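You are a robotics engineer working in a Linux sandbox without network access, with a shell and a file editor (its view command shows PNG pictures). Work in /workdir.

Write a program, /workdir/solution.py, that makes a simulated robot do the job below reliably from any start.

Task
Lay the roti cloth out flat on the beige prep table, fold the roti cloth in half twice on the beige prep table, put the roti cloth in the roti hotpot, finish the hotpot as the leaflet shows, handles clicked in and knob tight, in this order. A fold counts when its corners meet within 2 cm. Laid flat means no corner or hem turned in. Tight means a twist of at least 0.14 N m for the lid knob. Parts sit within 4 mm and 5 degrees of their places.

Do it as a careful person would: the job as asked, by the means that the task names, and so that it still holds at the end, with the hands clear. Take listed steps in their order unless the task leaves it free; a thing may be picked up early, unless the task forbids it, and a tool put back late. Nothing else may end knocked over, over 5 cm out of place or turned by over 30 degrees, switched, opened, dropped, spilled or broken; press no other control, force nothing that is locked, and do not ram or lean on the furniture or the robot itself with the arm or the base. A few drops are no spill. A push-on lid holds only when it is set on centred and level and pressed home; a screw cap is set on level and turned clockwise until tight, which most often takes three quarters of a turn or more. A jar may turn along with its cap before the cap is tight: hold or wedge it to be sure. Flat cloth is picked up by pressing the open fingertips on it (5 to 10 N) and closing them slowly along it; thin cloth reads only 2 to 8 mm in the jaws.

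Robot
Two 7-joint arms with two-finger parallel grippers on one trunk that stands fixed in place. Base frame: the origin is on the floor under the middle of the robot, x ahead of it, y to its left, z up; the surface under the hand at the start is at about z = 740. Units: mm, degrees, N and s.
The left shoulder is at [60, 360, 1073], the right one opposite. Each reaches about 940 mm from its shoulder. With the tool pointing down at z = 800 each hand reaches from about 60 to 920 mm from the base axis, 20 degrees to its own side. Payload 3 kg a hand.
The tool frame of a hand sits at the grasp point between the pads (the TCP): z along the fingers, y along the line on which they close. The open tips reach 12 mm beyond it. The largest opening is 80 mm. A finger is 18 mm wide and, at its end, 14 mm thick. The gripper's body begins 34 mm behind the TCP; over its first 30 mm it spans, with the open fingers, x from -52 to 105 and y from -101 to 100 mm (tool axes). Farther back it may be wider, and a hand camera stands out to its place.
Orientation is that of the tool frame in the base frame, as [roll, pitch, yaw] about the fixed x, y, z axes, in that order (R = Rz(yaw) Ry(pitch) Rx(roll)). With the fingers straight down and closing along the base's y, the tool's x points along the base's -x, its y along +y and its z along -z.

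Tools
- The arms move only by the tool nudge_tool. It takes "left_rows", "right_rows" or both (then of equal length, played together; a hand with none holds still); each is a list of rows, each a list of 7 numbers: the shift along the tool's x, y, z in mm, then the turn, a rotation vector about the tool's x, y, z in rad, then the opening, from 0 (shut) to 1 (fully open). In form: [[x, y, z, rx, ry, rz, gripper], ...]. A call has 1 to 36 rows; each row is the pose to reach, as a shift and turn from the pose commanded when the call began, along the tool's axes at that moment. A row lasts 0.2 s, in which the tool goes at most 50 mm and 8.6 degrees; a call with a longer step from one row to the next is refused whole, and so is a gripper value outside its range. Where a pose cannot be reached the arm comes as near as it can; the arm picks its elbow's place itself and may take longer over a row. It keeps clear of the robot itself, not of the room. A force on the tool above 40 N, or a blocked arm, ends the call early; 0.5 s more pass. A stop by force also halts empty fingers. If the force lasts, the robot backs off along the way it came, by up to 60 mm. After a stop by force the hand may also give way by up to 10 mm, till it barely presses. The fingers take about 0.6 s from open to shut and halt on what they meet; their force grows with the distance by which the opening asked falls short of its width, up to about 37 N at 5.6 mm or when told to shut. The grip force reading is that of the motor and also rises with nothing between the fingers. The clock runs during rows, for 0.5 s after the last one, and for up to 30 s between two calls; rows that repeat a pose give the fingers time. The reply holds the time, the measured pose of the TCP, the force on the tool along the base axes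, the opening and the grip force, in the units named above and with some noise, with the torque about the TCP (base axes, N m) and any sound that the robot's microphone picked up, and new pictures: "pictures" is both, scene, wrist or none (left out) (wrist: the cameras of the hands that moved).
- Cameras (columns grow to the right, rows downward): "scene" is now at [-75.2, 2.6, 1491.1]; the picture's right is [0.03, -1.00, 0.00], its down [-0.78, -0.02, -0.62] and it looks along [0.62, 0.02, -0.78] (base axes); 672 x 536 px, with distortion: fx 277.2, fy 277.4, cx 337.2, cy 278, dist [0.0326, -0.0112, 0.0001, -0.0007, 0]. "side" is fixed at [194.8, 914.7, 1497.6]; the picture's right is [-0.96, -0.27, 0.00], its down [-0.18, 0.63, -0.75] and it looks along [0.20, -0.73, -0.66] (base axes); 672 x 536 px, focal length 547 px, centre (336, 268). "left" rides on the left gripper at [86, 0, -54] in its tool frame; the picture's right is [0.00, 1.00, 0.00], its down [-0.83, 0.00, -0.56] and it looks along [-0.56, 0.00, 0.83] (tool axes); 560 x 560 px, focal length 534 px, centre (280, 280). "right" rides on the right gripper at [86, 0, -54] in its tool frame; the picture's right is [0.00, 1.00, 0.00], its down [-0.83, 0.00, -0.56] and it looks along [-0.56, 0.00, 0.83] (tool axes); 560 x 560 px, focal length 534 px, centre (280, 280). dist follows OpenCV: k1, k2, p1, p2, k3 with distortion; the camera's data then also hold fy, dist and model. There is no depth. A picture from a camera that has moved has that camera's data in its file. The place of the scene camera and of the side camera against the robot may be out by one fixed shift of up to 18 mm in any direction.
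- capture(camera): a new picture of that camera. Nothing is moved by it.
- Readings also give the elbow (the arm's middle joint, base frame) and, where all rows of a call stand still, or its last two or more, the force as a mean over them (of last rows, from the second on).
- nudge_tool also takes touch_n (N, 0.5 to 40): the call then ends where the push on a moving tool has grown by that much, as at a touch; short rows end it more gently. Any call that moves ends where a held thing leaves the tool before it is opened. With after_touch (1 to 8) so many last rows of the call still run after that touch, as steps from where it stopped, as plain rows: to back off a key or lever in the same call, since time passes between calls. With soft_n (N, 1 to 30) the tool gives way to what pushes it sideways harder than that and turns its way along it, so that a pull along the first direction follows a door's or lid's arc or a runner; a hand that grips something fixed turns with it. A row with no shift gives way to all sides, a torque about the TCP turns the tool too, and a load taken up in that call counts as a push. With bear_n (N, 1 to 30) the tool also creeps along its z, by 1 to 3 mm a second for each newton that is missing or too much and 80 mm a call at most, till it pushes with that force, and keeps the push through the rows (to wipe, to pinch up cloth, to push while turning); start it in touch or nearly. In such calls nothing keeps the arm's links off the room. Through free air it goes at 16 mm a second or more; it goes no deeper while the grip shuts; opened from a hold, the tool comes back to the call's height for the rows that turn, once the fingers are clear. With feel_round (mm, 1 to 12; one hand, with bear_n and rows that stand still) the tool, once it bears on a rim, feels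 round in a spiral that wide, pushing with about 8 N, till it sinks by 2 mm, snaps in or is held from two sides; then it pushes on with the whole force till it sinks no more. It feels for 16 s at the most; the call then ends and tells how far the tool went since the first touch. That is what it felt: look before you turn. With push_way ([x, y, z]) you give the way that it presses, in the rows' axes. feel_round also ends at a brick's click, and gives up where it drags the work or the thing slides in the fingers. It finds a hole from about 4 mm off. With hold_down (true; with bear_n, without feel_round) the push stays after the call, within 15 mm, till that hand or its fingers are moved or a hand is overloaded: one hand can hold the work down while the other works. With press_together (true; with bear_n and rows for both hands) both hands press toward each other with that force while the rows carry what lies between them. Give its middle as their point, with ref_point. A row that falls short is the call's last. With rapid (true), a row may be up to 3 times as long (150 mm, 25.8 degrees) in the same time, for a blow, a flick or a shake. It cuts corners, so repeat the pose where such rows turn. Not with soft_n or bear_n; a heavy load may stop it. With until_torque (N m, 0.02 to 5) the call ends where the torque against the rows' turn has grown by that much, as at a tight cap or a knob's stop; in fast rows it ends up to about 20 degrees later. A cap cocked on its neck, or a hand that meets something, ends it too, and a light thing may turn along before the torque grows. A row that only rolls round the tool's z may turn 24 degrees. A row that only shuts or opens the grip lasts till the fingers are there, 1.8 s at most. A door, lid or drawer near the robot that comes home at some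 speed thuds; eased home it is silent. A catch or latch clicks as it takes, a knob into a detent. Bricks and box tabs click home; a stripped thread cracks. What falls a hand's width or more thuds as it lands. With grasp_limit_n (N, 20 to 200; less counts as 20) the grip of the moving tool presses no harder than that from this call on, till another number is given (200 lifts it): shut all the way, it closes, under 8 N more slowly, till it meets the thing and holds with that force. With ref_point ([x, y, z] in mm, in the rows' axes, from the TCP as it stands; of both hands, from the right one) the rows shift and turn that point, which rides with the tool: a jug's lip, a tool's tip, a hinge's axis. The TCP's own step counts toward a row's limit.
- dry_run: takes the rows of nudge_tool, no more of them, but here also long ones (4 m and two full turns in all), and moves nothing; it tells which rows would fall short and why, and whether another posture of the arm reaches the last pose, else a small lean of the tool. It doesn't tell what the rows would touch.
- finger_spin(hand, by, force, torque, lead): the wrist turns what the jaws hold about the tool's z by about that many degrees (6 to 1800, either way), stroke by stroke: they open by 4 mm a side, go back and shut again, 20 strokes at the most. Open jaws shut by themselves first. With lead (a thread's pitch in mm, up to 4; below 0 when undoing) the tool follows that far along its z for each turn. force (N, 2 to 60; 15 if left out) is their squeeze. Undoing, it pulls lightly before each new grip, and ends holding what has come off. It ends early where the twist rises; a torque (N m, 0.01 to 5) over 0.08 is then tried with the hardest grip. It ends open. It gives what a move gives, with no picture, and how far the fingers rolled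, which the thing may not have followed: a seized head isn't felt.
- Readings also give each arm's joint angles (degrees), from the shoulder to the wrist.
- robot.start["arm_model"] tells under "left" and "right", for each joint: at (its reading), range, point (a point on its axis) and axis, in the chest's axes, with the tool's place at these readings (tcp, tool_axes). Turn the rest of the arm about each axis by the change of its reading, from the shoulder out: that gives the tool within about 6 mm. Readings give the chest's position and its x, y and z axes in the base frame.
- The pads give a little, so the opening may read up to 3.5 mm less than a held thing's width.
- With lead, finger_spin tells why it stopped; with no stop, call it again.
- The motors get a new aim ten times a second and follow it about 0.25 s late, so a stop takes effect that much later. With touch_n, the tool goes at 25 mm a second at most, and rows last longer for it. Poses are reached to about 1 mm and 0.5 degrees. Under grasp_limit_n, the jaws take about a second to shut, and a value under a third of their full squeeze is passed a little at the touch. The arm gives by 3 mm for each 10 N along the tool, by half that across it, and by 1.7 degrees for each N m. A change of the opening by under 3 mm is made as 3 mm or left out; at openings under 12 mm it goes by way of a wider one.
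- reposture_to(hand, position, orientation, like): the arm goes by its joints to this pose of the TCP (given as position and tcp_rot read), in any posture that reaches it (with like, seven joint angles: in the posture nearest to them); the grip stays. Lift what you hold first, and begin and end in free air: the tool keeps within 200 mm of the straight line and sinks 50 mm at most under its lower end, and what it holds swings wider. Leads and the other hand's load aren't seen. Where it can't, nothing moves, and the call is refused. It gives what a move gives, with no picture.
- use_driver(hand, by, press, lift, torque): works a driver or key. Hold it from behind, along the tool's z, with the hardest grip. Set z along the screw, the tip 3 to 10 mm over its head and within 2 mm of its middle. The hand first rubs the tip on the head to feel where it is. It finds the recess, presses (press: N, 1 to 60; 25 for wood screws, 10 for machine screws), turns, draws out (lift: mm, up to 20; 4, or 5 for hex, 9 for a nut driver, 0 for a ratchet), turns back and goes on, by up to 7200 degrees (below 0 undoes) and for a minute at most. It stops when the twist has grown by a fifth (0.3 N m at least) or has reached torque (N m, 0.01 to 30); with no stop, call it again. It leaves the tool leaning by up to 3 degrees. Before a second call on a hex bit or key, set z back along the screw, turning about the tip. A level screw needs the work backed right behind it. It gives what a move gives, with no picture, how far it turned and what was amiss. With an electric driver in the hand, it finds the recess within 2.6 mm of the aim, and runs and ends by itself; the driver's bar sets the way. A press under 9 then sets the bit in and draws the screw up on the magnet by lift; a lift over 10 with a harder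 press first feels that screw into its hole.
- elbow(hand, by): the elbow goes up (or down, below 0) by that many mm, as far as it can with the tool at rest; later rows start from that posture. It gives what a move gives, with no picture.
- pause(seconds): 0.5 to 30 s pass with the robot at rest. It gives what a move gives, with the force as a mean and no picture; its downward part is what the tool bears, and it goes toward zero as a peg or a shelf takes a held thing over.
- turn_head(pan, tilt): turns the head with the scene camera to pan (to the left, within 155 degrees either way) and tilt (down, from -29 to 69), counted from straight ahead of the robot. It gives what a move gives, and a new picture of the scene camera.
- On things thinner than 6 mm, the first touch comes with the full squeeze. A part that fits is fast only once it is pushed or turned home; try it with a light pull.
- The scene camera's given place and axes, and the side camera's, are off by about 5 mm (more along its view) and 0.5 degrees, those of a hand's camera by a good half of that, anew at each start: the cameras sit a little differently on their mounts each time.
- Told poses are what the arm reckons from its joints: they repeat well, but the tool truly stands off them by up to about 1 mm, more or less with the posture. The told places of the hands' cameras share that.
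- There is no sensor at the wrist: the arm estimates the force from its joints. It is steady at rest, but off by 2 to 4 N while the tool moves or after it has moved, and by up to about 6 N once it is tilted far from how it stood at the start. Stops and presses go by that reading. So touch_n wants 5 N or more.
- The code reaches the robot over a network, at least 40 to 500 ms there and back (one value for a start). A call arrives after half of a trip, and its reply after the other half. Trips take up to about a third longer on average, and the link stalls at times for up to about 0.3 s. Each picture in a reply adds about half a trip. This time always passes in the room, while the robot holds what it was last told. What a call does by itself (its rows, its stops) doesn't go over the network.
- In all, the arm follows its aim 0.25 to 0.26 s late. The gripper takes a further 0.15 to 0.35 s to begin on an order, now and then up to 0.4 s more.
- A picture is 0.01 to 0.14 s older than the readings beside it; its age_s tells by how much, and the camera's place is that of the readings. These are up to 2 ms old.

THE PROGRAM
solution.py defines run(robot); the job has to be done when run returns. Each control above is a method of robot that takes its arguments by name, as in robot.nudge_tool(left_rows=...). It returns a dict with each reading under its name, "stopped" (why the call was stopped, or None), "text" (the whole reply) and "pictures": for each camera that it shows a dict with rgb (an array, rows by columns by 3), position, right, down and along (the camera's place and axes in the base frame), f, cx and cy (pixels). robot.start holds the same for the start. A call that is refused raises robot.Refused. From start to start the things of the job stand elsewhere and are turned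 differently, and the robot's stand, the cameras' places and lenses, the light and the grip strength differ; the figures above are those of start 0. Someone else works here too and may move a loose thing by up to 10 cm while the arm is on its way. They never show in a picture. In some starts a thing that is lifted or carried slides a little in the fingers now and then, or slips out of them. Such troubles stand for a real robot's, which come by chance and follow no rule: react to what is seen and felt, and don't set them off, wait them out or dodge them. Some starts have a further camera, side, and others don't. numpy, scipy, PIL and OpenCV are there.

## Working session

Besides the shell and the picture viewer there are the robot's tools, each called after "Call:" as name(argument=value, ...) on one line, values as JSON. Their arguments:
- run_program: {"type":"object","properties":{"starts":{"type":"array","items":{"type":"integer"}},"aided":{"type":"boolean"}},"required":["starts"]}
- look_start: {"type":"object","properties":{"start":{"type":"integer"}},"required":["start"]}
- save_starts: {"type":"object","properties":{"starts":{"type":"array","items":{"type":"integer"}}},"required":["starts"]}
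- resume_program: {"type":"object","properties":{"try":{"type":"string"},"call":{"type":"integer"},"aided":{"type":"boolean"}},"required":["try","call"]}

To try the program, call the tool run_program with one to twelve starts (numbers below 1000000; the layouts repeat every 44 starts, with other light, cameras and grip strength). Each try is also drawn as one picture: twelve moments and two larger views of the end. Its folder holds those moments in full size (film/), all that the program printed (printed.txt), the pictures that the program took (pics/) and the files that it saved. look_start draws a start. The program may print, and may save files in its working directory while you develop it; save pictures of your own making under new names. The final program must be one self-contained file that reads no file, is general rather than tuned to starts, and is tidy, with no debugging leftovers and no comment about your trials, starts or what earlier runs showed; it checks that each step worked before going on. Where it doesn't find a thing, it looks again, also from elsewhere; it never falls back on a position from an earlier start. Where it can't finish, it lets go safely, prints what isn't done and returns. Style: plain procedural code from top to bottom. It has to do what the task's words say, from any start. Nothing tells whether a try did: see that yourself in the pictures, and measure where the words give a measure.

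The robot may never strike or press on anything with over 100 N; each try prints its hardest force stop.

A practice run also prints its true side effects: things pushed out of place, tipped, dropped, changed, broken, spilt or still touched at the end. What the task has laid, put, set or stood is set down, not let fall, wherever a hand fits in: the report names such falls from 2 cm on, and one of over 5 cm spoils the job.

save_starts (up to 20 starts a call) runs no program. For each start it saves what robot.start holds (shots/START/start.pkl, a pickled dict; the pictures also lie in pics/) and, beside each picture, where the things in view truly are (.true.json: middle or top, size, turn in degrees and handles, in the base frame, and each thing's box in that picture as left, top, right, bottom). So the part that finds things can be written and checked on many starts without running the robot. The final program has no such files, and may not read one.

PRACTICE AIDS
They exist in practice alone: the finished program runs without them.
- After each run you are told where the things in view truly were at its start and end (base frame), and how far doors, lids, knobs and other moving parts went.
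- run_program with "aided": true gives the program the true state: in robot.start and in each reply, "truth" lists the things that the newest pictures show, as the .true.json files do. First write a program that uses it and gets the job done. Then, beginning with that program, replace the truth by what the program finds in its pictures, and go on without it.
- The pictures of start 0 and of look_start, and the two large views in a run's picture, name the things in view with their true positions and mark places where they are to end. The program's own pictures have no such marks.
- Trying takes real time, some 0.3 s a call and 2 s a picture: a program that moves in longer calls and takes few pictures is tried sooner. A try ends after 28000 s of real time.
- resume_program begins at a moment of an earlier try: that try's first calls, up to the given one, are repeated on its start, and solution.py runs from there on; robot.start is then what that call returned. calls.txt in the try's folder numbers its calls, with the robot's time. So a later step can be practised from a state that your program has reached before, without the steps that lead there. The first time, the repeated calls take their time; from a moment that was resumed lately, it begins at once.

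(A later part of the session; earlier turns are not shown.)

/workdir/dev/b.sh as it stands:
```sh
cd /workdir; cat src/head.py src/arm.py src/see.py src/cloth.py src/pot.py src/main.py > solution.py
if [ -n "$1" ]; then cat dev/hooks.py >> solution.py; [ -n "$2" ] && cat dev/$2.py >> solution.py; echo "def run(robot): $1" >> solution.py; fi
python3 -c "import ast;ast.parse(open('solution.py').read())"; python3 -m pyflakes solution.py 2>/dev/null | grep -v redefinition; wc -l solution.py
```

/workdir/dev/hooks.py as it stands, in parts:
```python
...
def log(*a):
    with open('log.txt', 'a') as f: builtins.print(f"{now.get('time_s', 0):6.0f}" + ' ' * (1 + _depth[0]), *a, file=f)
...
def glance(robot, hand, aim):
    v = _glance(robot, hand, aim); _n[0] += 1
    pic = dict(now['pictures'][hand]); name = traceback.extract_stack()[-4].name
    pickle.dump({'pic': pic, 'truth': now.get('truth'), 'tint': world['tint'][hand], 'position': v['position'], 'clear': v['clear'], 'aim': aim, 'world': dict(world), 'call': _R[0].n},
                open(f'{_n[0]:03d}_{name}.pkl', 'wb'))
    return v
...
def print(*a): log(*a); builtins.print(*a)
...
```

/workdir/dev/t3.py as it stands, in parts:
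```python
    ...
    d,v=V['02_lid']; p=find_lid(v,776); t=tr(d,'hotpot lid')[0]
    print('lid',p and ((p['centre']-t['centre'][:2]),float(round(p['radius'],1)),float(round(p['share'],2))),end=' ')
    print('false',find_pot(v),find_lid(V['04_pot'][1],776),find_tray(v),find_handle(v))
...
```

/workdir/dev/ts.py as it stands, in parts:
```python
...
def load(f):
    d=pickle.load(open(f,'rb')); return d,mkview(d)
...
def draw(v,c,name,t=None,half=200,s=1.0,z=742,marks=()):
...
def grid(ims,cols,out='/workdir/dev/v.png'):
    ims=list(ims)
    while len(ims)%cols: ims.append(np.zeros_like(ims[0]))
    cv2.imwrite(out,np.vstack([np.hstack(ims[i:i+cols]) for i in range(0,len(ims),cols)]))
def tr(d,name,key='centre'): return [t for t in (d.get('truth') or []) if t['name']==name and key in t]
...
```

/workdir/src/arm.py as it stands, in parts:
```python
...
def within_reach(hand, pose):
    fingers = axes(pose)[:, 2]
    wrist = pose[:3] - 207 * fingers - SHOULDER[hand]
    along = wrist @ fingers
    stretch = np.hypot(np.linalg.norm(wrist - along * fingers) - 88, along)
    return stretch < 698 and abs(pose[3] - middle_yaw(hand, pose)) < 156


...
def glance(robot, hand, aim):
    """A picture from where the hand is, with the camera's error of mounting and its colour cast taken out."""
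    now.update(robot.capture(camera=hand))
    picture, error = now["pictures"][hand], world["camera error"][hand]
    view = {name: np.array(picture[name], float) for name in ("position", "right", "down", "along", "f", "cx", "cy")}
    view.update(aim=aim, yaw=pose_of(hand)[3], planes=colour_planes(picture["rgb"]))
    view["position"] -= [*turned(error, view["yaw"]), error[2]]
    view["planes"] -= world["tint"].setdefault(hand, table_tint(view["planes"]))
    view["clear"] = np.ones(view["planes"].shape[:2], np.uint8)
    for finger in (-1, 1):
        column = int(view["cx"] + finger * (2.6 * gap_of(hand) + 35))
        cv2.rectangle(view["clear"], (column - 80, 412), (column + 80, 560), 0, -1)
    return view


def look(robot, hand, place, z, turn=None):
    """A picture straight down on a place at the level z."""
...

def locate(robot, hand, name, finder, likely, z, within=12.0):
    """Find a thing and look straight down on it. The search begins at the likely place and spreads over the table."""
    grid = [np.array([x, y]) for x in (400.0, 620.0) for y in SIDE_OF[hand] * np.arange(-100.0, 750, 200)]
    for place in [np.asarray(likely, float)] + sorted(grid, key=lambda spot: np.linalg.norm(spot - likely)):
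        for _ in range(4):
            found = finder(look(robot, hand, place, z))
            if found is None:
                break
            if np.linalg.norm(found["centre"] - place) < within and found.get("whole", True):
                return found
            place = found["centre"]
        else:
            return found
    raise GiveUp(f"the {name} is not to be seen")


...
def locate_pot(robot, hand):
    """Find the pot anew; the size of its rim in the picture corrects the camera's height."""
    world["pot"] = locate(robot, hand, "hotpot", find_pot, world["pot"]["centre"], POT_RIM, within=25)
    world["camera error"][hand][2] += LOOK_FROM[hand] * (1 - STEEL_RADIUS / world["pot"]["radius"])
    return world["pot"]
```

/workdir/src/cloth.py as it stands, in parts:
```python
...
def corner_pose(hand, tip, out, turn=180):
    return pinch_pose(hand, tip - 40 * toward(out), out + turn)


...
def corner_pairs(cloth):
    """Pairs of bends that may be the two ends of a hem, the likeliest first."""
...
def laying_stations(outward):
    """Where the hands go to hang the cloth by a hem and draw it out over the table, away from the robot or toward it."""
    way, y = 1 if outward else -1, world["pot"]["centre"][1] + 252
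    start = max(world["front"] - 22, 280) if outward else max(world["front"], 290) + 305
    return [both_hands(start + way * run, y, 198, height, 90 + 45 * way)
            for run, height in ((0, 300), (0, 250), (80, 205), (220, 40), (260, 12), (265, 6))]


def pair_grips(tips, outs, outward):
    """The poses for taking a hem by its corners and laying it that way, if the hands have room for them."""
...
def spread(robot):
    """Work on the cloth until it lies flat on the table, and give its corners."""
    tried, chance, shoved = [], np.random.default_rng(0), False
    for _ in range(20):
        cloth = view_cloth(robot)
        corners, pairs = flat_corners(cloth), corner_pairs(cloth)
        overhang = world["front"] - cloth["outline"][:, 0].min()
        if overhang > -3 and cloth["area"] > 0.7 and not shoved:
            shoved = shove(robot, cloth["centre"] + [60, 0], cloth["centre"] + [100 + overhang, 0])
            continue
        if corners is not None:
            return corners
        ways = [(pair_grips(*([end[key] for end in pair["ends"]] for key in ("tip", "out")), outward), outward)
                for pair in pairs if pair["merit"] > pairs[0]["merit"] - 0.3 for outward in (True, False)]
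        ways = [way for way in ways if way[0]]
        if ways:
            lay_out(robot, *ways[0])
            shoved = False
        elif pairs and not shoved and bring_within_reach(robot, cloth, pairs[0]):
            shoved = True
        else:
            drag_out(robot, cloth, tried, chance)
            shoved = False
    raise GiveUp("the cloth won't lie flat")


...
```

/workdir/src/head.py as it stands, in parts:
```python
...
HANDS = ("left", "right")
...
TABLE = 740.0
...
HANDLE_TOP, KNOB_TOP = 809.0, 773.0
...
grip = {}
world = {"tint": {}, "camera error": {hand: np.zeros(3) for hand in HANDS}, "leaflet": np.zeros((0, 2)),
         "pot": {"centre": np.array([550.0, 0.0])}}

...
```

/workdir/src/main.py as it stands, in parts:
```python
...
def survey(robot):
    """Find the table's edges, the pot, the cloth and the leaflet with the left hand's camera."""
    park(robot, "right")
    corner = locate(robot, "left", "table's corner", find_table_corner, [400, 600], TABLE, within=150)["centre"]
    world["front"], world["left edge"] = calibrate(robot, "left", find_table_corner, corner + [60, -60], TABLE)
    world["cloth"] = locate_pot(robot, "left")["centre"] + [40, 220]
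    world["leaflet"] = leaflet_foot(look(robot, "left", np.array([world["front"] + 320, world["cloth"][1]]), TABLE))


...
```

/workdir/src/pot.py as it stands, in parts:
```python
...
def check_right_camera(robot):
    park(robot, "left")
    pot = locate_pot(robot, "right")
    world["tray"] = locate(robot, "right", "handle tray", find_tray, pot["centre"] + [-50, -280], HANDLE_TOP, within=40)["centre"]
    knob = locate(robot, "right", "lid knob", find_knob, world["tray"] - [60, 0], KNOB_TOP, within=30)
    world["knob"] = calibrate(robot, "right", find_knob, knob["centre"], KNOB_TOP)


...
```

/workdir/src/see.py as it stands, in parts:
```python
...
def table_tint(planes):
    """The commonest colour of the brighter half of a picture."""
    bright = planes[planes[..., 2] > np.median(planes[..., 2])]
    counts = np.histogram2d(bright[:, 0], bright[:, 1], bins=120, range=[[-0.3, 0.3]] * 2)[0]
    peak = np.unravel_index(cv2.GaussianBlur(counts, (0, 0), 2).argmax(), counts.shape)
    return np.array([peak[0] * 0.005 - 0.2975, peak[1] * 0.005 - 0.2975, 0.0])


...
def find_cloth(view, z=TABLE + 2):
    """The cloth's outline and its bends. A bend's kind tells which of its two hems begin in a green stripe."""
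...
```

```bash
cd /workdir; python3 - <<'E'
import re
def sub(f,a,b):
    s=open(f).read(); assert a in s,(f,a); open(f,'w').write(s.replace(a,b))
sub('src/arm.py','''world["tint"].setdefault(hand, table_tint(view["planes"]))''','world["tint"][hand]')
sub('src/arm.py','''def locate(robot''','''def measure_tint(robot, hand, place):
    world["tint"][hand] += table_tint(look(robot, hand, np.asarray(place, float), TABLE + 30)["planes"])


def locate(robot''')
sub('src/head.py','''{"tint": {}, "camera error": {hand: np.zeros(3) for hand in HANDS}, "leaflet": np.zeros((0, 2)),
         "pot"''','''{"tint": {hand: np.zeros(3) for hand in HANDS}, "camera error": {hand: np.zeros(3) for hand in HANDS},
         "leaflet": np.zeros((0, 2)), "pot"''')
sub('src/main.py','''    corner = locate(''','''    measure_tint(robot, "left", [560, 420])
    corner = locate(''')
sub('src/pot.py','''    pot = locate_pot(robot, "right")
    world["tray"] = locate(robot, "right", "handle tray", find_tray, pot["centre"] + [-50, -280], HANDLE_TOP, within=40)["centre"]''','''    beside_pot = world["pot"]["centre"] + [-40, -290]
    measure_tint(robot, "right", beside_pot)
    world["tray"] = locate(robot, "right", "handle tray", find_tray, beside_pot, KNOB_TOP, within=60)["centre"]''')
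sub('dev/t3.py',",float(round(p['share'],2))","")
sub('dev/hooks.py',"'tint': world['tint'][hand],","'tint': world['tint'][hand].copy(),")
E
sh dev/b.sh "dev(robot, lambda r: (survey(r), spread(r)))"; python3 dev/t3.py | grep start | cut -c1-200
```

```text
1161 solution.py
start1/0 pot (array([-2.4, -2.6]), -0.2) lid (array([-2.4, -1.1]), 105.4) false None None None None
start10/ pot (array([-0.3, -3.3]), 0.2) lid (array([-0.9, -1.8]), 107.6) false None None None None
start11/ pot (array([2.9, 1.5]), -0.2) lid (array([2.9, 0.7]), 105.7) false None None None None
start16/ pot (array([0.2, 3.1]), 0.8) lid (array([1.8, 3.5]), 108.4) false None None None None
start2/0 pot (array([ 0.8, -2.2]), 0.0) lid (array([-0., -2.]), 106.1) false None None None None
start3/0 pot (array([4.5, 0.4]), -0.2) lid (array([ 4.2, -0.6]), 106.9) false None None None None
start4/0 pot (array([2.4, 2.1]), 0.5) lid (array([3.5, 1.2]), 105.7) false None None None None
start5/0 pot (array([ 0.1, -2.1]), -0.2) lid (array([-1.1, -1.3]), 109.1) false None None None None
start6/0 pot (array([-0.8,  4.2]), 0.5) lid (array([1.1, 3.5]), 108.5) false None None None None
start7/0 pot (array([-2.5,  0.7]), 0.0) lid (array([-2.2,  1.3]), 107.5) false None None None None
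start8/0 pot (array([0.3, 0.5]), 0.2) lid (array([-0.8,  0.4]), 107.9) false None None None None
start9/0 pot (array([-1.1,  1.4]), 0.5) lid (array([-1.4,  2. ]), 106.1) false None None None None
```

```bash
cd /workdir; sed -i 's/    for _ in range(20):/    for _ in range(SPREADING_MOVES):/' src/cloth.py; sed -i 's/^SCOOP_LEAN, OVERHANG.*/&\nSPREADING_MOVES = 20/' src/head.py; echo "SPREADING_MOVES = 5" > dev/x1.py; sh dev/b.sh "dev(robot, lambda r: (survey(r), spread(r)))" x1
cat > dev/logs.sh <<'E'
cd /workdir; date; n=${1:-1}; for d in $(ls -d runs/*/ | tail -$n); do echo "=== $d"; if [ -n "$2" ]; then grep -E "$2" $d/log.txt; else cat $d/log.txt; fi | cut -c1-${3:-230}; done
E
```

```text
1163 solution.py
```

Call:
run_program(starts=[0,3,16], aided=true)

```text
start 0: the program ran to its end; ended at 189 s after 85 calls; force stops 0; side effects: none; picture: runs/058_start0/film.png
truly, at the start (base frame, mm): roti cloth middle [502.0, 112.0, 754.0], its own corners [[405.0, 108.0, 741.0], [485.0, 157.0, 741.0], [635.0, 146.0, 741.0], [540.0, 54.0, 803.0]], 29% lying open; beige prep table top [645.0, -180.0, 740.0], turned -90.0 degrees; roti hotpot top [487.0, -90.0, 752.0], turned 168.0 degrees; roti hotpot middle [487.0, -90.0, 775.0], turned 168.0 degrees; hotpot lid middle [488.0, -652.0, 758.0], turned 89.0 degrees; lid knob middle [350.0, -384.0, 758.0], turned -96.0 degrees; hotpot handle middle [398.0, -389.0, 778.0], turned -96.0 degrees; hotpot handle middle [462.0, -395.0, 778.0], turned -96.0 degrees; handle tray middle [410.0, -390.0, 750.0], turned -96.0 degrees; hotpot leaflet middle [807.0, -46.0, 873.0], turned -92.0 degrees
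truly, at the end (base frame, mm): roti cloth middle [421.0, 327.0, 747.0], its own corners [[538.0, 182.0, 745.0], [396.0, 296.0, 741.0], [258.0, 416.0, 741.0], [523.0, 449.0, 741.0]], 68% lying open; roti hotpot top [487.0, -90.0, 752.0], turned 168.0 degrees; roti hotpot middle [487.0, -90.0, 775.0], turned 168.0 degrees; hotpot lid middle [488.0, -652.0, 758.0], turned 89.0 degrees; lid knob middle [350.0, -384.0, 758.0], turned -96.0 degrees; hotpot handle middle [398.0, -389.0, 778.0], turned -96.0 degrees; hotpot handle middle [462.0, -395.0, 778.0], turned -96.0 degrees; handle tray middle [410.0, -390.0, 750.0], turned -96.0 degrees
GiveUp the cloth won't lie flat

start 3: the program ran to its end; ended at 192 s after 62 calls; force stops 0; side effects: none; picture: runs/058_start3/film.png
truly, at the start (base frame, mm): roti cloth middle [624.0, 142.0, 755.0], its own corners [[542.0, 174.0, 741.0], [634.0, 204.0, 741.0], [758.0, 170.0, 747.0], [700.0, 97.0, 756.0]], 26% lying open; beige prep table top [795.0, -130.0, 740.0], turned -90.0 degrees; roti hotpot top [611.0, -30.0, 752.0], turned -100.0 degrees; roti hotpot middle [611.0, -30.0, 775.0], turned -100.0 degrees; hotpot lid middle [685.0, -647.0, 758.0], turned -152.0 degrees; lid knob middle [508.0, -288.0, 758.0], turned -99.0 degrees; hotpot handle middle [556.0, -296.0, 778.0], turned -99.0 degrees; hotpot handle middle [619.0, -306.0, 778.0], turned -99.0 degrees; handle tray middle [568.0, -298.0, 750.0], turned -99.0 degrees
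truly, at the end (base frame, mm): roti cloth middle [583.0, 421.0, 742.0], its own corners [[687.0, 261.0, 752.0], [427.0, 322.0, 741.0], [482.0, 586.0, 741.0], [734.0, 522.0, 741.0]], 94% lying open; beige prep table top [795.0, -130.0, 740.0], turned -90.0 degrees; roti hotpot top [611.0, -30.0, 752.0], turned -100.0 degrees; roti hotpot middle [611.0, -30.0, 775.0], turned -100.0 degrees; hotpot lid middle [685.0, -647.0, 758.0], turned -152.0 degrees; lid knob middle [508.0, -288.0, 758.0], turned -99.0 degrees; hotpot handle middle [556.0, -296.0, 778.0], turned -99.0 degrees; hotpot handle middle [619.0, -306.0, 778.0], turned -99.0 degrees; handle tray middle [568.0, -298.0, 750.0], turned -99.0 degrees; hotpot leaflet middle [946.0, 77.0, 873.0], turned -102.0 degrees
GiveUp the cloth won't lie flat

start 16: the program ran to its end; ended at 158 s after 63 calls; force stops 0; side effects: none; picture: runs/058_start16/film.png
truly, at the start (base frame, mm): roti cloth middle [696.0, 237.0, 755.0], its own corners [[586.0, 251.0, 741.0], [689.0, 285.0, 741.0], [826.0, 284.0, 741.0], [729.0, 120.0, 741.0]], 35% lying open; beige prep table top [795.0, -80.0, 740.0], turned -90.0 degrees; roti hotpot top [617.0, 20.0, 752.0], turned 145.0 degrees; roti hotpot middle [617.0, 20.0, 775.0], turned 145.0 degrees; hotpot lid middle [625.0, -594.0, 758.0], turned -160.0 degrees; lid knob middle [536.0, -298.0, 758.0], turned -90.0 degrees; hotpot handle middle [584.0, -298.0, 778.0], turned -90.0 degrees; hotpot handle middle [648.0, -299.0, 778.0], turned -90.0 degrees; handle tray middle [596.0, -298.0, 750.0], turned -90.0 degrees
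truly, at the end (base frame, mm): roti cloth middle [532.0, 522.0, 743.0], its own corners [[358.0, 502.0, 711.0], [517.0, 607.0, 741.0], [714.0, 563.0, 747.0], [568.0, 347.0, 741.0]], 83% lying open; beige prep table top [795.0, -80.0, 740.0], turned -90.0 degrees; roti hotpot top [617.0, 20.0, 752.0], turned 145.0 degrees; roti hotpot middle [617.0, 20.0, 775.0], turned 145.0 degrees; hotpot lid middle [625.0, -594.0, 758.0], turned -160.0 degrees; lid knob middle [536.0, -298.0, 758.0], turned -90.0 degrees; hotpot handle middle [584.0, -298.0, 778.0], turned -90.0 degrees; hotpot handle middle [648.0, -299.0, 778.0], turned -90.0 degrees; handle tray middle [596.0, -298.0, 750.0], turned -90.0 degrees
GiveUp the cloth won't lie flat
```

```bash
cd /workdir; sh dev/logs.sh 3; cat > dev/seq.py <<'E'
# usage: seq.py RUN COLS HALF SCALE [pattern] [starts...] : cloth views of a batch, one row a start
exec(open('/workdir/dev/ts.py').read().split("if __name__")[0])
import re
run,cols,half,s=sys.argv[1],int(sys.argv[2]),int(sys.argv[3]),float(sys.argv[4]); ims=[]
for spec in sys.argv[5:] or [d.split('start')[1] for d in sorted(glob.glob(f'/workdir/runs/{run}_start*'))]:
    st,_,rng=spec.partition(':'); d=f'/workdir/runs/{run}_start{st}'
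    ns=[int(n) for n in re.findall(r'#(\d+) cloth',open(d+'/log.txt').read())]
    if rng: ns=eval(f'ns[{rng}]') if ':' in rng else [int(n) for n in rng.split(',')]
    row=[]
    for n in ns:
        f=glob.glob(f'{d}/{n:03d}_*.pkl')[0]; dd,v=load(f); t=tr(dd,'roti cloth')
        row.append(draw(v,find_cloth(v),f'{st}#{n}',t[0] if t else None,half,s,marks=dd['world']['leaflet']))
    while len(row)%cols and not rng: row.append(np.zeros_like(row[0]))
    ims+=row
grid(ims,cols)
E
python3 dev/seq.py 058 5 220 .8
```

```text
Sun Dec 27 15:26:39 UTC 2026
=== runs/058_start0/
    15  #3 table's corner {centre:[247.3,619.6]} []
    15  calibrate left _ [307.3,559.6] 740 (call 7)
    38   -> [243.7,620] gaps 80.0 80.0
    45  #9 hotpot {centre:[486.1,-90.3] sockets:77.8 radius:129.1} ('err', '[-0.9,-0.3]', 168.0)
    48  spread (call 21)
    50   #11 cloth a=0.28 [516,111] P58 W99 P57 box [254.5,110.8,169.8] ('[[405,108,741],[485,157,741],[635,146,741],[540,54,803]]', 0.29, 803.0) (call 23)
    50   drag_out (call 23)
    50    pinch {left:[604.1,118.5,755,-137.5,0,0]} (call 23)
    63     -> True gaps 2.0 80.0
    76   #12 cloth a=0.48 [542,370] P96 W100 D78 box [265.7,211.5,36.6] ('[[464,208,741],[497,331,741],[538,525,741],[618,312,741]]', 0.5, 782.0) (call 31)
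    76   bring_within_reach (call 31)
    76    -> False gaps 79.9 80.0
    76   drag_out (call 31)
    76    pinch {left:[480,242.6,755,-114.5,0,0]} (call 31)
    96     -> True gaps 2.3 80.0
   105   #13 cloth a=0.67 [515,278] P86 W100 D97 box [273.8,261.1,34.6] ('[[448,94,746],[461,284,741],[515,463,741],[655,232,741]]', 0.68, 781.0) (call 39)
   105   bring_within_reach (call 39)
   105    -> False gaps 79.8 80.0
   105   drag_out (call 39)
   105    pinch {left:[514,420.6,755,-88.3,0,0]} (call 39)
   128     -> True gaps 3.0 80.0
   139   MOVE SHORT {'left': ('[295.6,402.2,898.3,0.9,1.3,0.1]', '[420.5,372.6,1117,-78.6,34.2,0]', '[-115.9,9.4,111.9,153.2,163.4,-32.7,-168.5]')}
   140   MOVE SHORT {'left': ('[295.6,402.3,898.2,0.9,1.3,0.1]', '[420.5,372.6,1117,-78.6,34.2,0]', '[-115.9,9.4,111.9,153.2,163.4,-32.7,-168.4]')}
   142   MOVE SHORT {'left': ('[296.6,402.4,898,0.4,1.3,0.1]', '[420.5,372.6,1117,-78.6,34.2,0]', '[-115.2,9.2,111.3,153,163.5,-32.7,-169.1]')}
   144   MOVE SHORT {'left': ('[296.5,402.3,898,-0.1,1.3,0.1]', '[410.8,328,1117,-83.6,34.2,0]', '[-115,9.3,111.1,153.1,163.3,-32.7,-169.4]')}
   145   MOVE SHORT {'left': ('[296.6,401.2,898.2,-0.1,1.3,0.1]', '[410.8,328,1117,-83.6,34.2,0]', '[-115,9.3,111.3,153.1,163.4,-32.7,-169.2]')}
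   146   MOVE SHORT {'left': ('[297.8,401.4,898.1,-0.6,1.3,0.1]', '[410.8,328,1117,-83.6,34.2,0]', '[-114.3,9.2,110.6,152.9,163.5,-32.7,-169.9]')}
   148   MOVE SHORT {'left': ('[297.7,401.4,898.1,-1.1,1.3,0.1]', '[411.5,327,1117,-83.8,34.2,0]', '[-114.1,9.3,110.5,152.9,163.3,-32.8,-170.1]')}
   149   MOVE SHORT {'left': ('[297.7,400.2,898.2,-1.1,1.3,0.1]', '[411.5,327,1117,-83.8,34.2,0]', '[-114.1,9.3,110.7,152.9,163.4,-32.8,-169.9]')}
   150   MOVE SHORT {'left': ('[298.6,400,898.4,-1.6,1.3,0.7]', '[411.5,327,1117,-83.8,34.2,0]', '[-113.8,8.8,110.8,152.8,163.2,-32.8,-169.8]')}
   152   MOVE SHORT {'left': ('[298.5,400.1,898.3,-2.1,1.3,0.6]', '[412.1,327,1117,-83.8,34.2,0]', '[-113.6,8.9,110.7,152.9,163,-32.8,-170.1]')}
   154   MOVE SHORT {'left': ('[298.8,399.1,898.1,-2.1,1.3,0.6]', '[412.1,327,1117,-83.8,34.2,0]', '[-113.5,8.9,110.9,152.9,163.1,-32.8,-169.9]')}
   155   MOVE SHORT {'left': ('[299.6,398.9,898.2,-2.6,1.4,0.7]', '[412.1,327,1117,-83.8,34.2,0]', '[-112.8,8.8,110.1,152.7,163.2,-32.8,-170.6]')}
   155   #17 cloth a=0.48 [409,367] D68 D92 P100 W67 W98 box [255.6,197.4,5.7] ('[[538,182,745],[396,296,741],[258,416,741],[523,449,741]]', 0.68, 781.0) (call 61)
   155   bring_within_reach (call 61)
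   155    -> False gaps 79.9 80.0
   155   drag_out (call 61)
   155    pinch {left:[504.5,315.3,755,-47.8,0,0]} (call 61)
   160     MOVE SHORT {'left': ('[346.3,380.3,896.5,-12.6,-0.2,1]', '[504.5,315.3,765,-47.8,0,0]', '[-71.8,8.4,73.7,145.5,163.2,-32.9,-176.7]')}
   160     -> False gaps 49.9 80.0
   160    let_cloth_go (call 62)
   162     MOVE SHORT {'left': ('[346.2,380.6,897.3,-12.5,-0.1,1]', '[346.2,380.5,956.3,-12.5,-0.2,0.9]', '[-72.3,8.3,74.1,145.5,163.6,-33,-177]')}
   165   MOVE SHORT {'left': ('[347.3,379.7,899,-13.4,-0.6,1.1]', '[413,326,1117,-83.9,34.2,0]', '[-73.7,7.6,75.4,145.5,164.6,-32.7,-178.9]')}
   166   MOVE SHORT {'left': ('[347.9,379.9,900.7,-13.9,-1.1,1.2]', '[413,326,1117,-83.9,34.2,0]', '[-77.3,7.3,78.9,145.6,164.8,-32.6,-179.7]')}
   168   MOVE SHORT {'left': ('[348.9,379.3,902.4,-14.8,-1,1.5]', '[413,326,1117,-83.9,34.2,0]', '[-77.7,7,79.5,145.5,164.9,-32.8,-180.4]')}
   170   MOVE SHORT {'left': ('[349.5,378.2,903.3,-15.3,-1.5,1.6]', '[421.6,307.2,1117,-91.1,34.2,0]', '[-80.4,6.9,82.5,145.6,164.8,-32.5,-180.6]')}
   171   MOVE SHORT {'left': ('[350.7,378.4,904.4,-16.3,-1.3,2.1]', '[421.6,307.2,1117,-91.1,34.2,0]', '[-79.9,6.8,82.4,145.5,164.2,-32.8,-180.6]')}
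   172   MOVE SHORT {'left': ('[350.5,377.4,906.2,-16.8,-1.8,2.3]', '[421.6,307.2,1117,-91.1,34.2,0]', '[-84.3,6.3,86.8,145.7,164.9,-32.5,-181.7]')}
   174   MOVE SHORT {'left': ('[351.8,376.8,906.9,-17.3,-1.8,2.2]', '[423.1,304.8,1117,-92.3,34.2,0]', '[-84.3,6.5,87,145.6,164.7,-32.7,-181.9]')}
   175   MOVE SHORT {'left': ('[351.8,376.4,907.7,-18.3,-1.7,2.7]', '[423.1,304.8,1117,-92.3,34.2,0]', '[-84.4,6.1,87.6,145.6,164.5,-32.8,-182.3]')}
   177   MOVE SHORT {'left': ('[352.6,376.7,908.6,-18.8,-2.1,2.9]', '[423.1,304.8,1117,-92.3,34.2,0]', '[-87.9,5.9,90.9,145.7,164.9,-32.5,-183.2]')}
   179   MOVE SHORT {'left': ('[352.8,375.9,909.4,-19.6,-2,3.2]', '[423.5,304.2,1117,-92.6,34.2,0]', '[-88.6,5.7,92,145.7,164.7,-32.6,-183.5]')}
   180   MOVE SHORT {'left': ('[352.4,375.3,909.2,-20.1,-2,3.2]', '[423.5,304.2,1117,-92.6,34.2,0]', '[-88.4,5.8,92,145.7,164.5,-32.6,-183.6]')}
   181   MOVE SHORT {'left': ('[352.6,375.2,910.2,-21,-1.9,3.5]', '[423.5,304.2,1117,-92.6,34.2,0]', '[-89.8,5.7,93.6,145.8,164.1,-32.7,-184]')}
   181   #21 cloth a=0.59 [426,344] D58 P100 W74 box [256.8,233.7,95.6] ('[[538,182,745],[396,296,741],[258,416,741],[523,449,741]]', 0.68, 781.0) (call 81)
   181   bring_within_reach (call 81)
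   181    -> False gaps 79.9 80.0
   181   drag_out (call 81)
   181    pinch {left:[488.1,421,755,-132.1,0,0]} (call 81)
   185     MOVE SHORT {'left': ('[380.5,384.1,903.8,-43.5,-1.8,3.2]', '[488.1,421,765,-132.1,0,0]', '[-61.9,8.8,63.4,140.9,163.1,-32.7,-208.5]')}
   185     -> False gaps 49.9 80.0
   185    let_cloth_go (call 82)
   188     MOVE SHORT {'left': ('[380.3,383.1,904.7,-43.5,-1.8,3.2]', '[380.4,384.1,963.8,-43.5,-1.9,3.2]', '[-62.1,8.6,63.7,140.9,163.5,-32.8,-208.6]')}
   189  GiveUp the cloth won't lie flat
   189  END cpu 13 {left:[0.9,0.3,6.2] right:[0,0,0]}
=== runs/058_start16/
    11  #2 table's corner {centre:[397.9,718.8]} []
    11  calibrate left _ [457.9,658.8] 740 (call 5)
    22   -> [394.7,719.2] gaps 80.2 80.2
    29  #6 hotpot {centre:[615.2,20.3] sockets:55.2 radius:127.6} ('err', '[-1.8,0.3]', 145.0)
    32  spread (call 15)
    33   #8 cloth a=0.33 [714,234] W64 W100 P56 W54 P62 box [227.1,165.8,140.9] ('[[586,251,741],[689,285,741],[826,284,741],[729,120,741]]', 0.35, 800.0) (call 17)
    33   drag_out (call 17)
    33    pinch {left:[609.2,263.3,755,-96.5,0,0]} (call 17)
    44     -> True gaps 6.5 80.2
    56   #9 cloth a=0.44 [507,482] W99 P100 box [261.6,167.8,127.6] ('[[404,562,741],[493,547,741],[641,451,741],[508,352,741]]', 0.45, 785.0) (call 25)
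    56   bring_within_reach (call 25)
    56    -> False gaps 79.8 80.2
    56   drag_out (call 25)
    56    pinch {left:[597.8,458.5,755,-188.6,0,0]} (call 25)
    80     -> True gaps 4.9 80.2
    89   #10 cloth a=0.58 [637,457] P100 P64 W59 D99 box [269.6,195.5,146.3] ('[[478,451,741],[638,525,741],[802,443,753],[716,330,741]]', 0.6, 768.0) (call 37)
    89   bring_within_reach (call 37)
    89    -> False gaps 79.8 80.2
    89   drag_out (call 37)
    89    pinch {left:[514.2,460.9,755,14,0,0]} (call 37)
   104     -> True gaps 2.3 80.2
   117   #12 cloth a=0.83 [539,429] W100 P100 box [273.8,260.4,145.8] ('[[357,413,716],[544,520,741],[730,471,747],[575,267,741]]', 0.83, 765.0) (call 47)
   117   shove [598.8,428.6] [666.6,428.6] (call 47)
   126    -> True gaps 79.8 80.2
   129   #13 cloth a=0.84 [607,431] W100 D63 D100 P100 box [280.2,265.1,144.9] ('[[415,418,745],[603,520,741],[798,477,744],[633,266,741]]', 0.85, 764.0) (call 53)
   129   drag_out (call 53)
   129    pinch {left:[539.7,504.6,755,-76.7,0,0]} (call 53)
   152     -> True gaps 4.6 80.2
   158  GiveUp the cloth won't lie flat
   158  END cpu 8 {left:[1.7,4.1,0.6] right:[0,0,0]}
=== runs/058_start3/
    12  #2 table's corner {centre:[390.5,664.3]} []
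    12  calibrate left _ [450.5,604.3] 740 (call 5)
    24   -> [396.1,668.5] gaps 80.1 80.1
    31  #6 hotpot {centre:[611.1,-29.6] sockets:169.2 radius:128} ('err', '[0.1,0.4]', -100.0)
    34  spread (call 15)
    36   #8 cloth a=0.25 [626,146] W90 P93 P81 box [246.1,104.2,176.1] ('[[542,174,741],[634,204,741],[758,170,747],[700,97,756]]', 0.26, 785.0) (call 17)
    36   bring_within_reach (call 17)
    36    -> False gaps 80.1 80.1
    36   drag_out (call 17)
    36    pinch {left:[616.6,171.9,756.6,58.3,18,0]} (call 17)
    65     -> True gaps 4.4 80.1
    83   #9 cloth a=0.34 [689,500] P92 W59 D86 box [280,128.9,13.3] ('[[550,443,742],[646,559,741],[815,576,741],[800,494,741]]', 0.35, 773.0) (call 27)
    83   bring_within_reach (call 27)
    83    shove [699.4,504.4] [466.1,430.4] 60 (call 27)
    96     -> True gaps 80.1 80.1
    96    -> True gaps 80.1 80.1
   100   #10 cloth a=0.33 [462,423] P94 P55 D73 box [283,119.3,76] ('[[432,276,741],[396,413,741],[466,569,741],[536,509,741]]', 0.35, 777.0) (call 33)
   100   lay_out {right:[436.7,311.9,755,80.9,0,0] left:[500.1,490.6,755,-151.6,0,0]} True (call 33)
   100    pinch {right:[436.7,311.9,755,80.9,0,0] left:[500.1,490.6,755,-151.6,0,0]} (call 33)
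   129     -> True gaps 2.3 2.3
   149   reposture left [138.9,45.3,-126,145.4,8.7,45.7,-125.8] [-5.6,-27.8,22.1,144.3,-27.4,50,-98.9]
   154   #11 cloth a=0.80 [582,335] D99 P66 P65 P100 box [272.2,268,74.7] ('[[687,185,748],[430,260,741],[534,494,741],[705,446,748]]', 0.8, 765.0) (call 48)
   154   bring_within_reach (call 48)
   154    -> False gaps 80.1 44.5
   154   drag_out (call 48)
   154    pinch {left:[543.6,454.8,755,-72.4,0,0]} (call 48)
   170     -> True gaps 1.8 44.5
   183   #13 cloth a=0.91 [548,420] D100 P94 W94 P100 box [283,262.4,78] ('[[650,264,752],[397,324,741],[452,589,743],[695,519,741]]', 0.91, 757.0) (call 58)
   183   shove [607.9,419.6] [648.2,419.6] (call 58)
   192    -> True gaps 79.8 44.5
   192  GiveUp the cloth won't lie flat
   192  END cpu 8 {left:[2.2,-5.7,2.2] right:[0,0,0]}
```

View /workdir/dev/v.png

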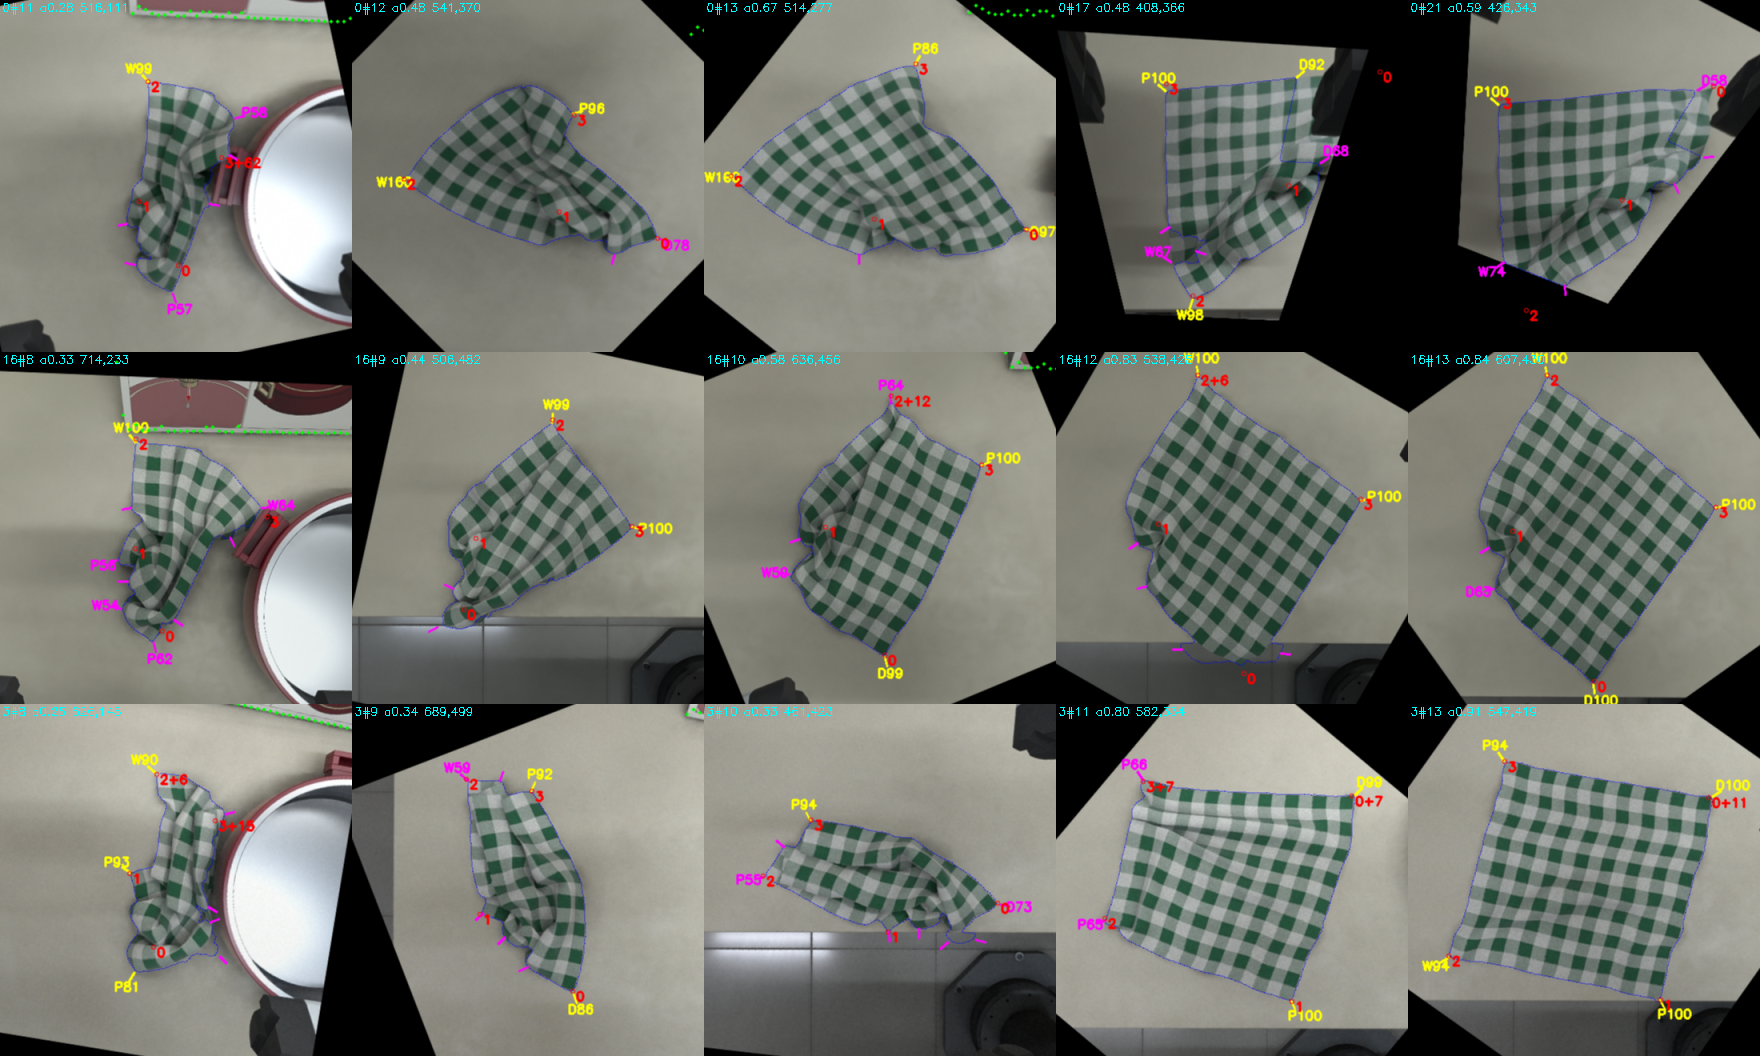

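```bash
cd /workdir; sed -n 38,50p runs/058_start0/calls.txt | cut -c1-200; python3 - <<'E'
import pickle
s=pickle.load(open('shots/0/start.pkl','rb'))
for h in ('left','right'):
    m=s['arm_model'][h]
    for j in m['joints']: print(h,j)
    print({k:v for k,v in m.items() if k!='joints'})
E
cat > dev/t5.py <<'E'
exec(open('/workdir/dev/ts.py').read().split("if __name__")[0])
for f in sys.argv[1:]:
    d,v=load(glob.glob(f)[0]); world.update(d['world']); c=find_cloth(v)
    print(f,[(b['kind'],round(b['fit'],2),b['tip'].round(),round(b['out'])) for b in c['bends'] if b['fit']>.6])
    for p in corner_pairs(c):
        tips,outs=([e[k] for e in p['ends']] for k in ('tip','out'))
        print(' pair',np.round(tips).tolist(),round(p['merit'],2),[corner_pose(h,t,o) is not None for h,t,o in zip(('right','left'),tips,outs)],pair_grips(tips,outs,True) is not None)
    print([within_reach(h,p) for h,p in laying_stations(True)[0].items()],laying_stations(True)[0])
E
python3 dev/t5.py 'runs/058_start0/012*' 'runs/058_start0/013*' 'runs/058_start16/013*' 'runs/058_start3/011*'
```

```text
38 105.4 s nudge_tool
39 105.7 s capture
40 111.5 s nudge_tool
41 112.6 s nudge_tool
42 127.7 s nudge_tool
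43 131.3 s nudge_tool
44 134.4 s nudge_tool
45 137.1 s nudge_tool
46 139.0 s nudge_tool
47 140.2 s nudge_tool
48 141.5 s nudge_tool
49 141.8 s capture
50 143.6 s nudge_tool
runs/058_start0/012* [((1, 0), np.float32(0.96), array([620., 314.]), -77), ((0, 0), np.float32(1.0), array([536., 523.]), 99), ((1, 1), np.float64(0.78), array([463., 206.]), -114)]
 pair [[620.0, 314.0], [536.0, 523.0]] 1.74 [False, True] False
 pair [[463.0, 206.0], [620.0, 314.0]] 1.53 [True, True] False
[np.True_, np.True_] {'right': array([ 280.       ,  161.7004322, 1052.       ,  135.       ,
         -0.       ,    0.       ]), 'left': array([ 280.       ,  359.7004322, 1052.       , -135.       ,
          0.       ,   -0.       ])}
runs/058_start0/013* [((1, 0), np.float64(0.86), array([654., 233.]), -31), ((0, 0), np.float32(1.0), array([513., 461.]), 92), ((1, 1), np.float64(0.97), array([449.,  96.]), -102)]
 pair [[449.0, 96.0], [654.0, 233.0]] 1.78 [True, True] False
 pair [[654.0, 233.0], [513.0, 461.0]] 1.77 [False, True] False
[np.True_, np.True_] {'right': array([ 280.       ,  161.7004322, 1052.       ,  135.       ,
         -0.       ,    0.       ]), 'left': array([ 280.       ,  359.7004322, 1052.       , -135.       ,
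          0.       ,   -0.       ])}
runs/058_start16/013* [((0, 0), np.float32(1.0), array([796., 477.]), 13), ((1, 1), np.float32(0.63), array([530., 544.]), 103), ((1, 1), np.float32(1.0), array([411., 419.]), -173), ((1, 0), np.float32(1.0), array([632., 267.]), -81)]
 pair [[411.0, 419.0], [632.0, 267.0]] 1.99 [False, True] False
 pair [[632.0, 267.0], [796.0, 477.0]] 1.98 [False, True] False
[np.True_, np.True_] {'right': array([ 372.66461981,  272.26092902, 1052.        ,  135.        ,
         -0.        ,    0.        ]), 'left': array([ 372.66461981,  470.26092902, 1052.        , -135.        ,
          0.        ,   -0.        ])}
runs/058_start3/011* [((1, 1), np.float32(0.99), array([688., 181.]), -47), ((1, 0), np.float64(0.66), array([708., 446.]), 37), ((0, 1), np.float64(0.65), array([531., 493.]), 108), ((0, 1), np.float32(1.0), array([431., 261.]), -154)]
 pair [[431.0, 261.0], [688.0, 181.0]] 1.94 [True, False] False
 pair [[688.0, 181.0], [708.0, 446.0]] 1.63 [False, True] False
[np.True_, np.True_] {'right': array([ 374.09756898,  222.36047883, 1052.        ,  135.        ,
         -0.        ,    0.        ]), 'left': array([ 374.09756898,  420.36047883, 1052.        , -135.        ,
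          0.        ,   -0.        ])}Traceback (most recent call last):
  File "<stdin>", line 5, in <module>
KeyError: 'joints'
```

```bash
cd /workdir; python3 - <<'E'
import pickle
s=pickle.load(open('shots/0/start.pkl','rb'))
m=s['arm_model']; print(m.keys())
print(m['left'])
print([ (j['at'],j['range']) for j in m['right'].get('joints',[])] if 'joints' in m['right'] else m['right'])
E
```

```text
dict_keys(['left', 'right'])
{'at': [24.28, 1.76, 5.68, 124.69, -0.22, 53.59, 30.14], 'range': [[-164.0, 164.0], [-99.0, 99.0], [-164.0, 164.0], [6.0, 174.0], [-164.0, 164.0], [-33.0, 179.0], [-209.0, 119.0]], 'point': [[60.0, 360.0, 0.0], [60.0, 360.0, 0.0], [68.8, 356.0, 315.9], [140.3, 314.8, 313.3], [450.1, 135.7, 151.6], [450.1, 135.7, 151.6], [526.2, 91.6, 44.5]], 'axis': [[0.0, 0.0, -1.0], [0.4112, 0.9116, 0.0], [-0.028, 0.0126, -0.9995], [0.4994, 0.8664, -0.003], [-0.6961, 0.4033, 0.594], [0.5014, 0.8652, 0.0001], [0.0005, -0.0003, 1.0]], 'slides': [False, False, False, False, False, False, False], 'tcp': [526.2, 91.6, -55.5], 'tool_axes': [[-1.0, -0.0008, 0.0005], [-0.0008, 1.0, 0.0003], [-0.0005, 0.0003, -1.0]]}
{'at': [5.7, 5.47, -1.04, 120.73, 0.19, 53.86, 4.54], 'range': [[-164.0, 164.0], [-99.0, 99.0], [-164.0, 164.0], [6.0, 174.0], [-164.0, 164.0], [-33.0, 179.0], [-209.0, 119.0]], 'point': [[60.0, -360.0, 0.0], [60.0, -360.0, 0.0], [90.0, -357.0, 314.6], [171.9, -350.3, 306.7], [529.3, -321.5, 146.4], [529.3, -321.5, 146.4], [616.9, -314.4, 39.3]], 'axis': [[0.0, 0.0, 1.0], [-0.0993, 0.9951, 0.0], [0.0949, 0.0095, 0.9954], [-0.0813, 0.9967, -0.0017], [0.8043, 0.0646, -0.5907], [-0.0794, 0.9968, 0.001], [-0.0012, 0.0009, -1.0]], 'slides': [False, False, False, False, False, False, False], 'tcp': [616.7, -314.3, -60.7], 'tool_axes': [[-1.0, -0.0002, 0.0012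], [-0.0002, 1.0, 0.0009], [-0.0012, 0.0009, -1.0]]}
```

```bash
cd /workdir; for s in 0 3 16; do awk 'NR>1{printf "%s:%.1f ",$1,$2-p} {p=$2}' runs/058_start$s/calls.txt; echo; done
```

```text
2:5.2 3:0.3 4:3.2 5:0.3 6:2.7 7:0.3 8:5.1 9:0.3 10:5.6 11:0.4 12:4.8 13:0.3 14:5.6 15:0.3 16:4.6 17:0.3 18:2.2 19:0.3 20:2.8 21:0.3 22:2.1 23:0.3 24:4.3 25:1.0 26:6.6 27:4.9 28:3.0 29:1.4 30:3.6 31:0.3 32:6.1 33:1.0 34:12.7 35:2.4 36:3.0 37:1.4 38:3.0 39:0.3 40:5.8 41:1.1 42:15.1 43:3.6 44:3.1 45:2.7 46:1.9 47:1.2 48:1.3 49:0.3 50:1.8 51:1.2 52:1.2 53:0.3 54:1.7 55:1.2 56:1.2 57:0.3 58:1.7 59:1.3 60:1.2 61:0.3 62:4.6 63:1.4 64:1.0 65:1.2 66:1.6 67:1.2 68:1.3 69:0.3 70:1.7 71:1.2 72:1.3 73:0.5 74:1.6 75:1.2 76:1.3 77:0.3 78:1.7 79:1.3 80:1.3 81:0.3 82:3.6 83:1.3 84:1.1 85:1.2 
2:5.2 3:0.2 4:3.0 5:0.2 6:5.9 7:0.2 8:5.5 9:0.3 10:5.1 11:0.2 12:1.9 13:0.3 14:2.7 15:0.2 16:1.9 17:0.3 18:10.7 19:1.2 20:1.0 21:15.5 22:4.8 23:2.9 24:1.4 25:8.0 26:0.9 27:0.3 28:5.5 29:1.0 30:5.5 31:1.4 32:3.9 33:0.4 34:6.0 35:1.2 36:10.2 37:0.9 38:1.4 39:0.9 40:7.4 41:4.2 42:4.4 43:2.9 44:1.4 45:4.2 46:2.8 47:5.6 48:0.2 49:5.7 50:1.0 51:9.1 52:2.3 53:3.0 54:1.4 55:4.0 56:0.2 57:1.6 58:0.2 59:3.9 60:1.0 61:2.8 62:1.3 
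2:5.0 3:0.0 4:2.7 5:0.1 6:5.9 7:0.1 8:5.2 9:0.1 10:5.1 11:0.1 12:1.7 13:0.0 14:2.5 15:0.1 16:1.6 17:0.1 18:5.3 19:0.8 20:4.9 21:4.2 22:2.8 23:1.1 24:3.2 25:0.1 26:6.9 27:0.7 28:4.4 29:0.9 30:1.1 31:0.8 32:9.0 33:2.5 34:2.8 35:1.3 36:3.1 37:0.1 38:8.9 39:0.8 40:5.1 41:2.2 42:2.8 43:1.1 44:5.2 45:0.1 46:1.6 47:0.1 48:3.4 49:0.8 50:2.9 51:1.2 52:3.5 53:0.1 54:4.7 55:0.8 56:5.7 57:0.8 58:1.1 59:0.8 60:9.2 61:2.1 62:2.8 63:1.1 
```

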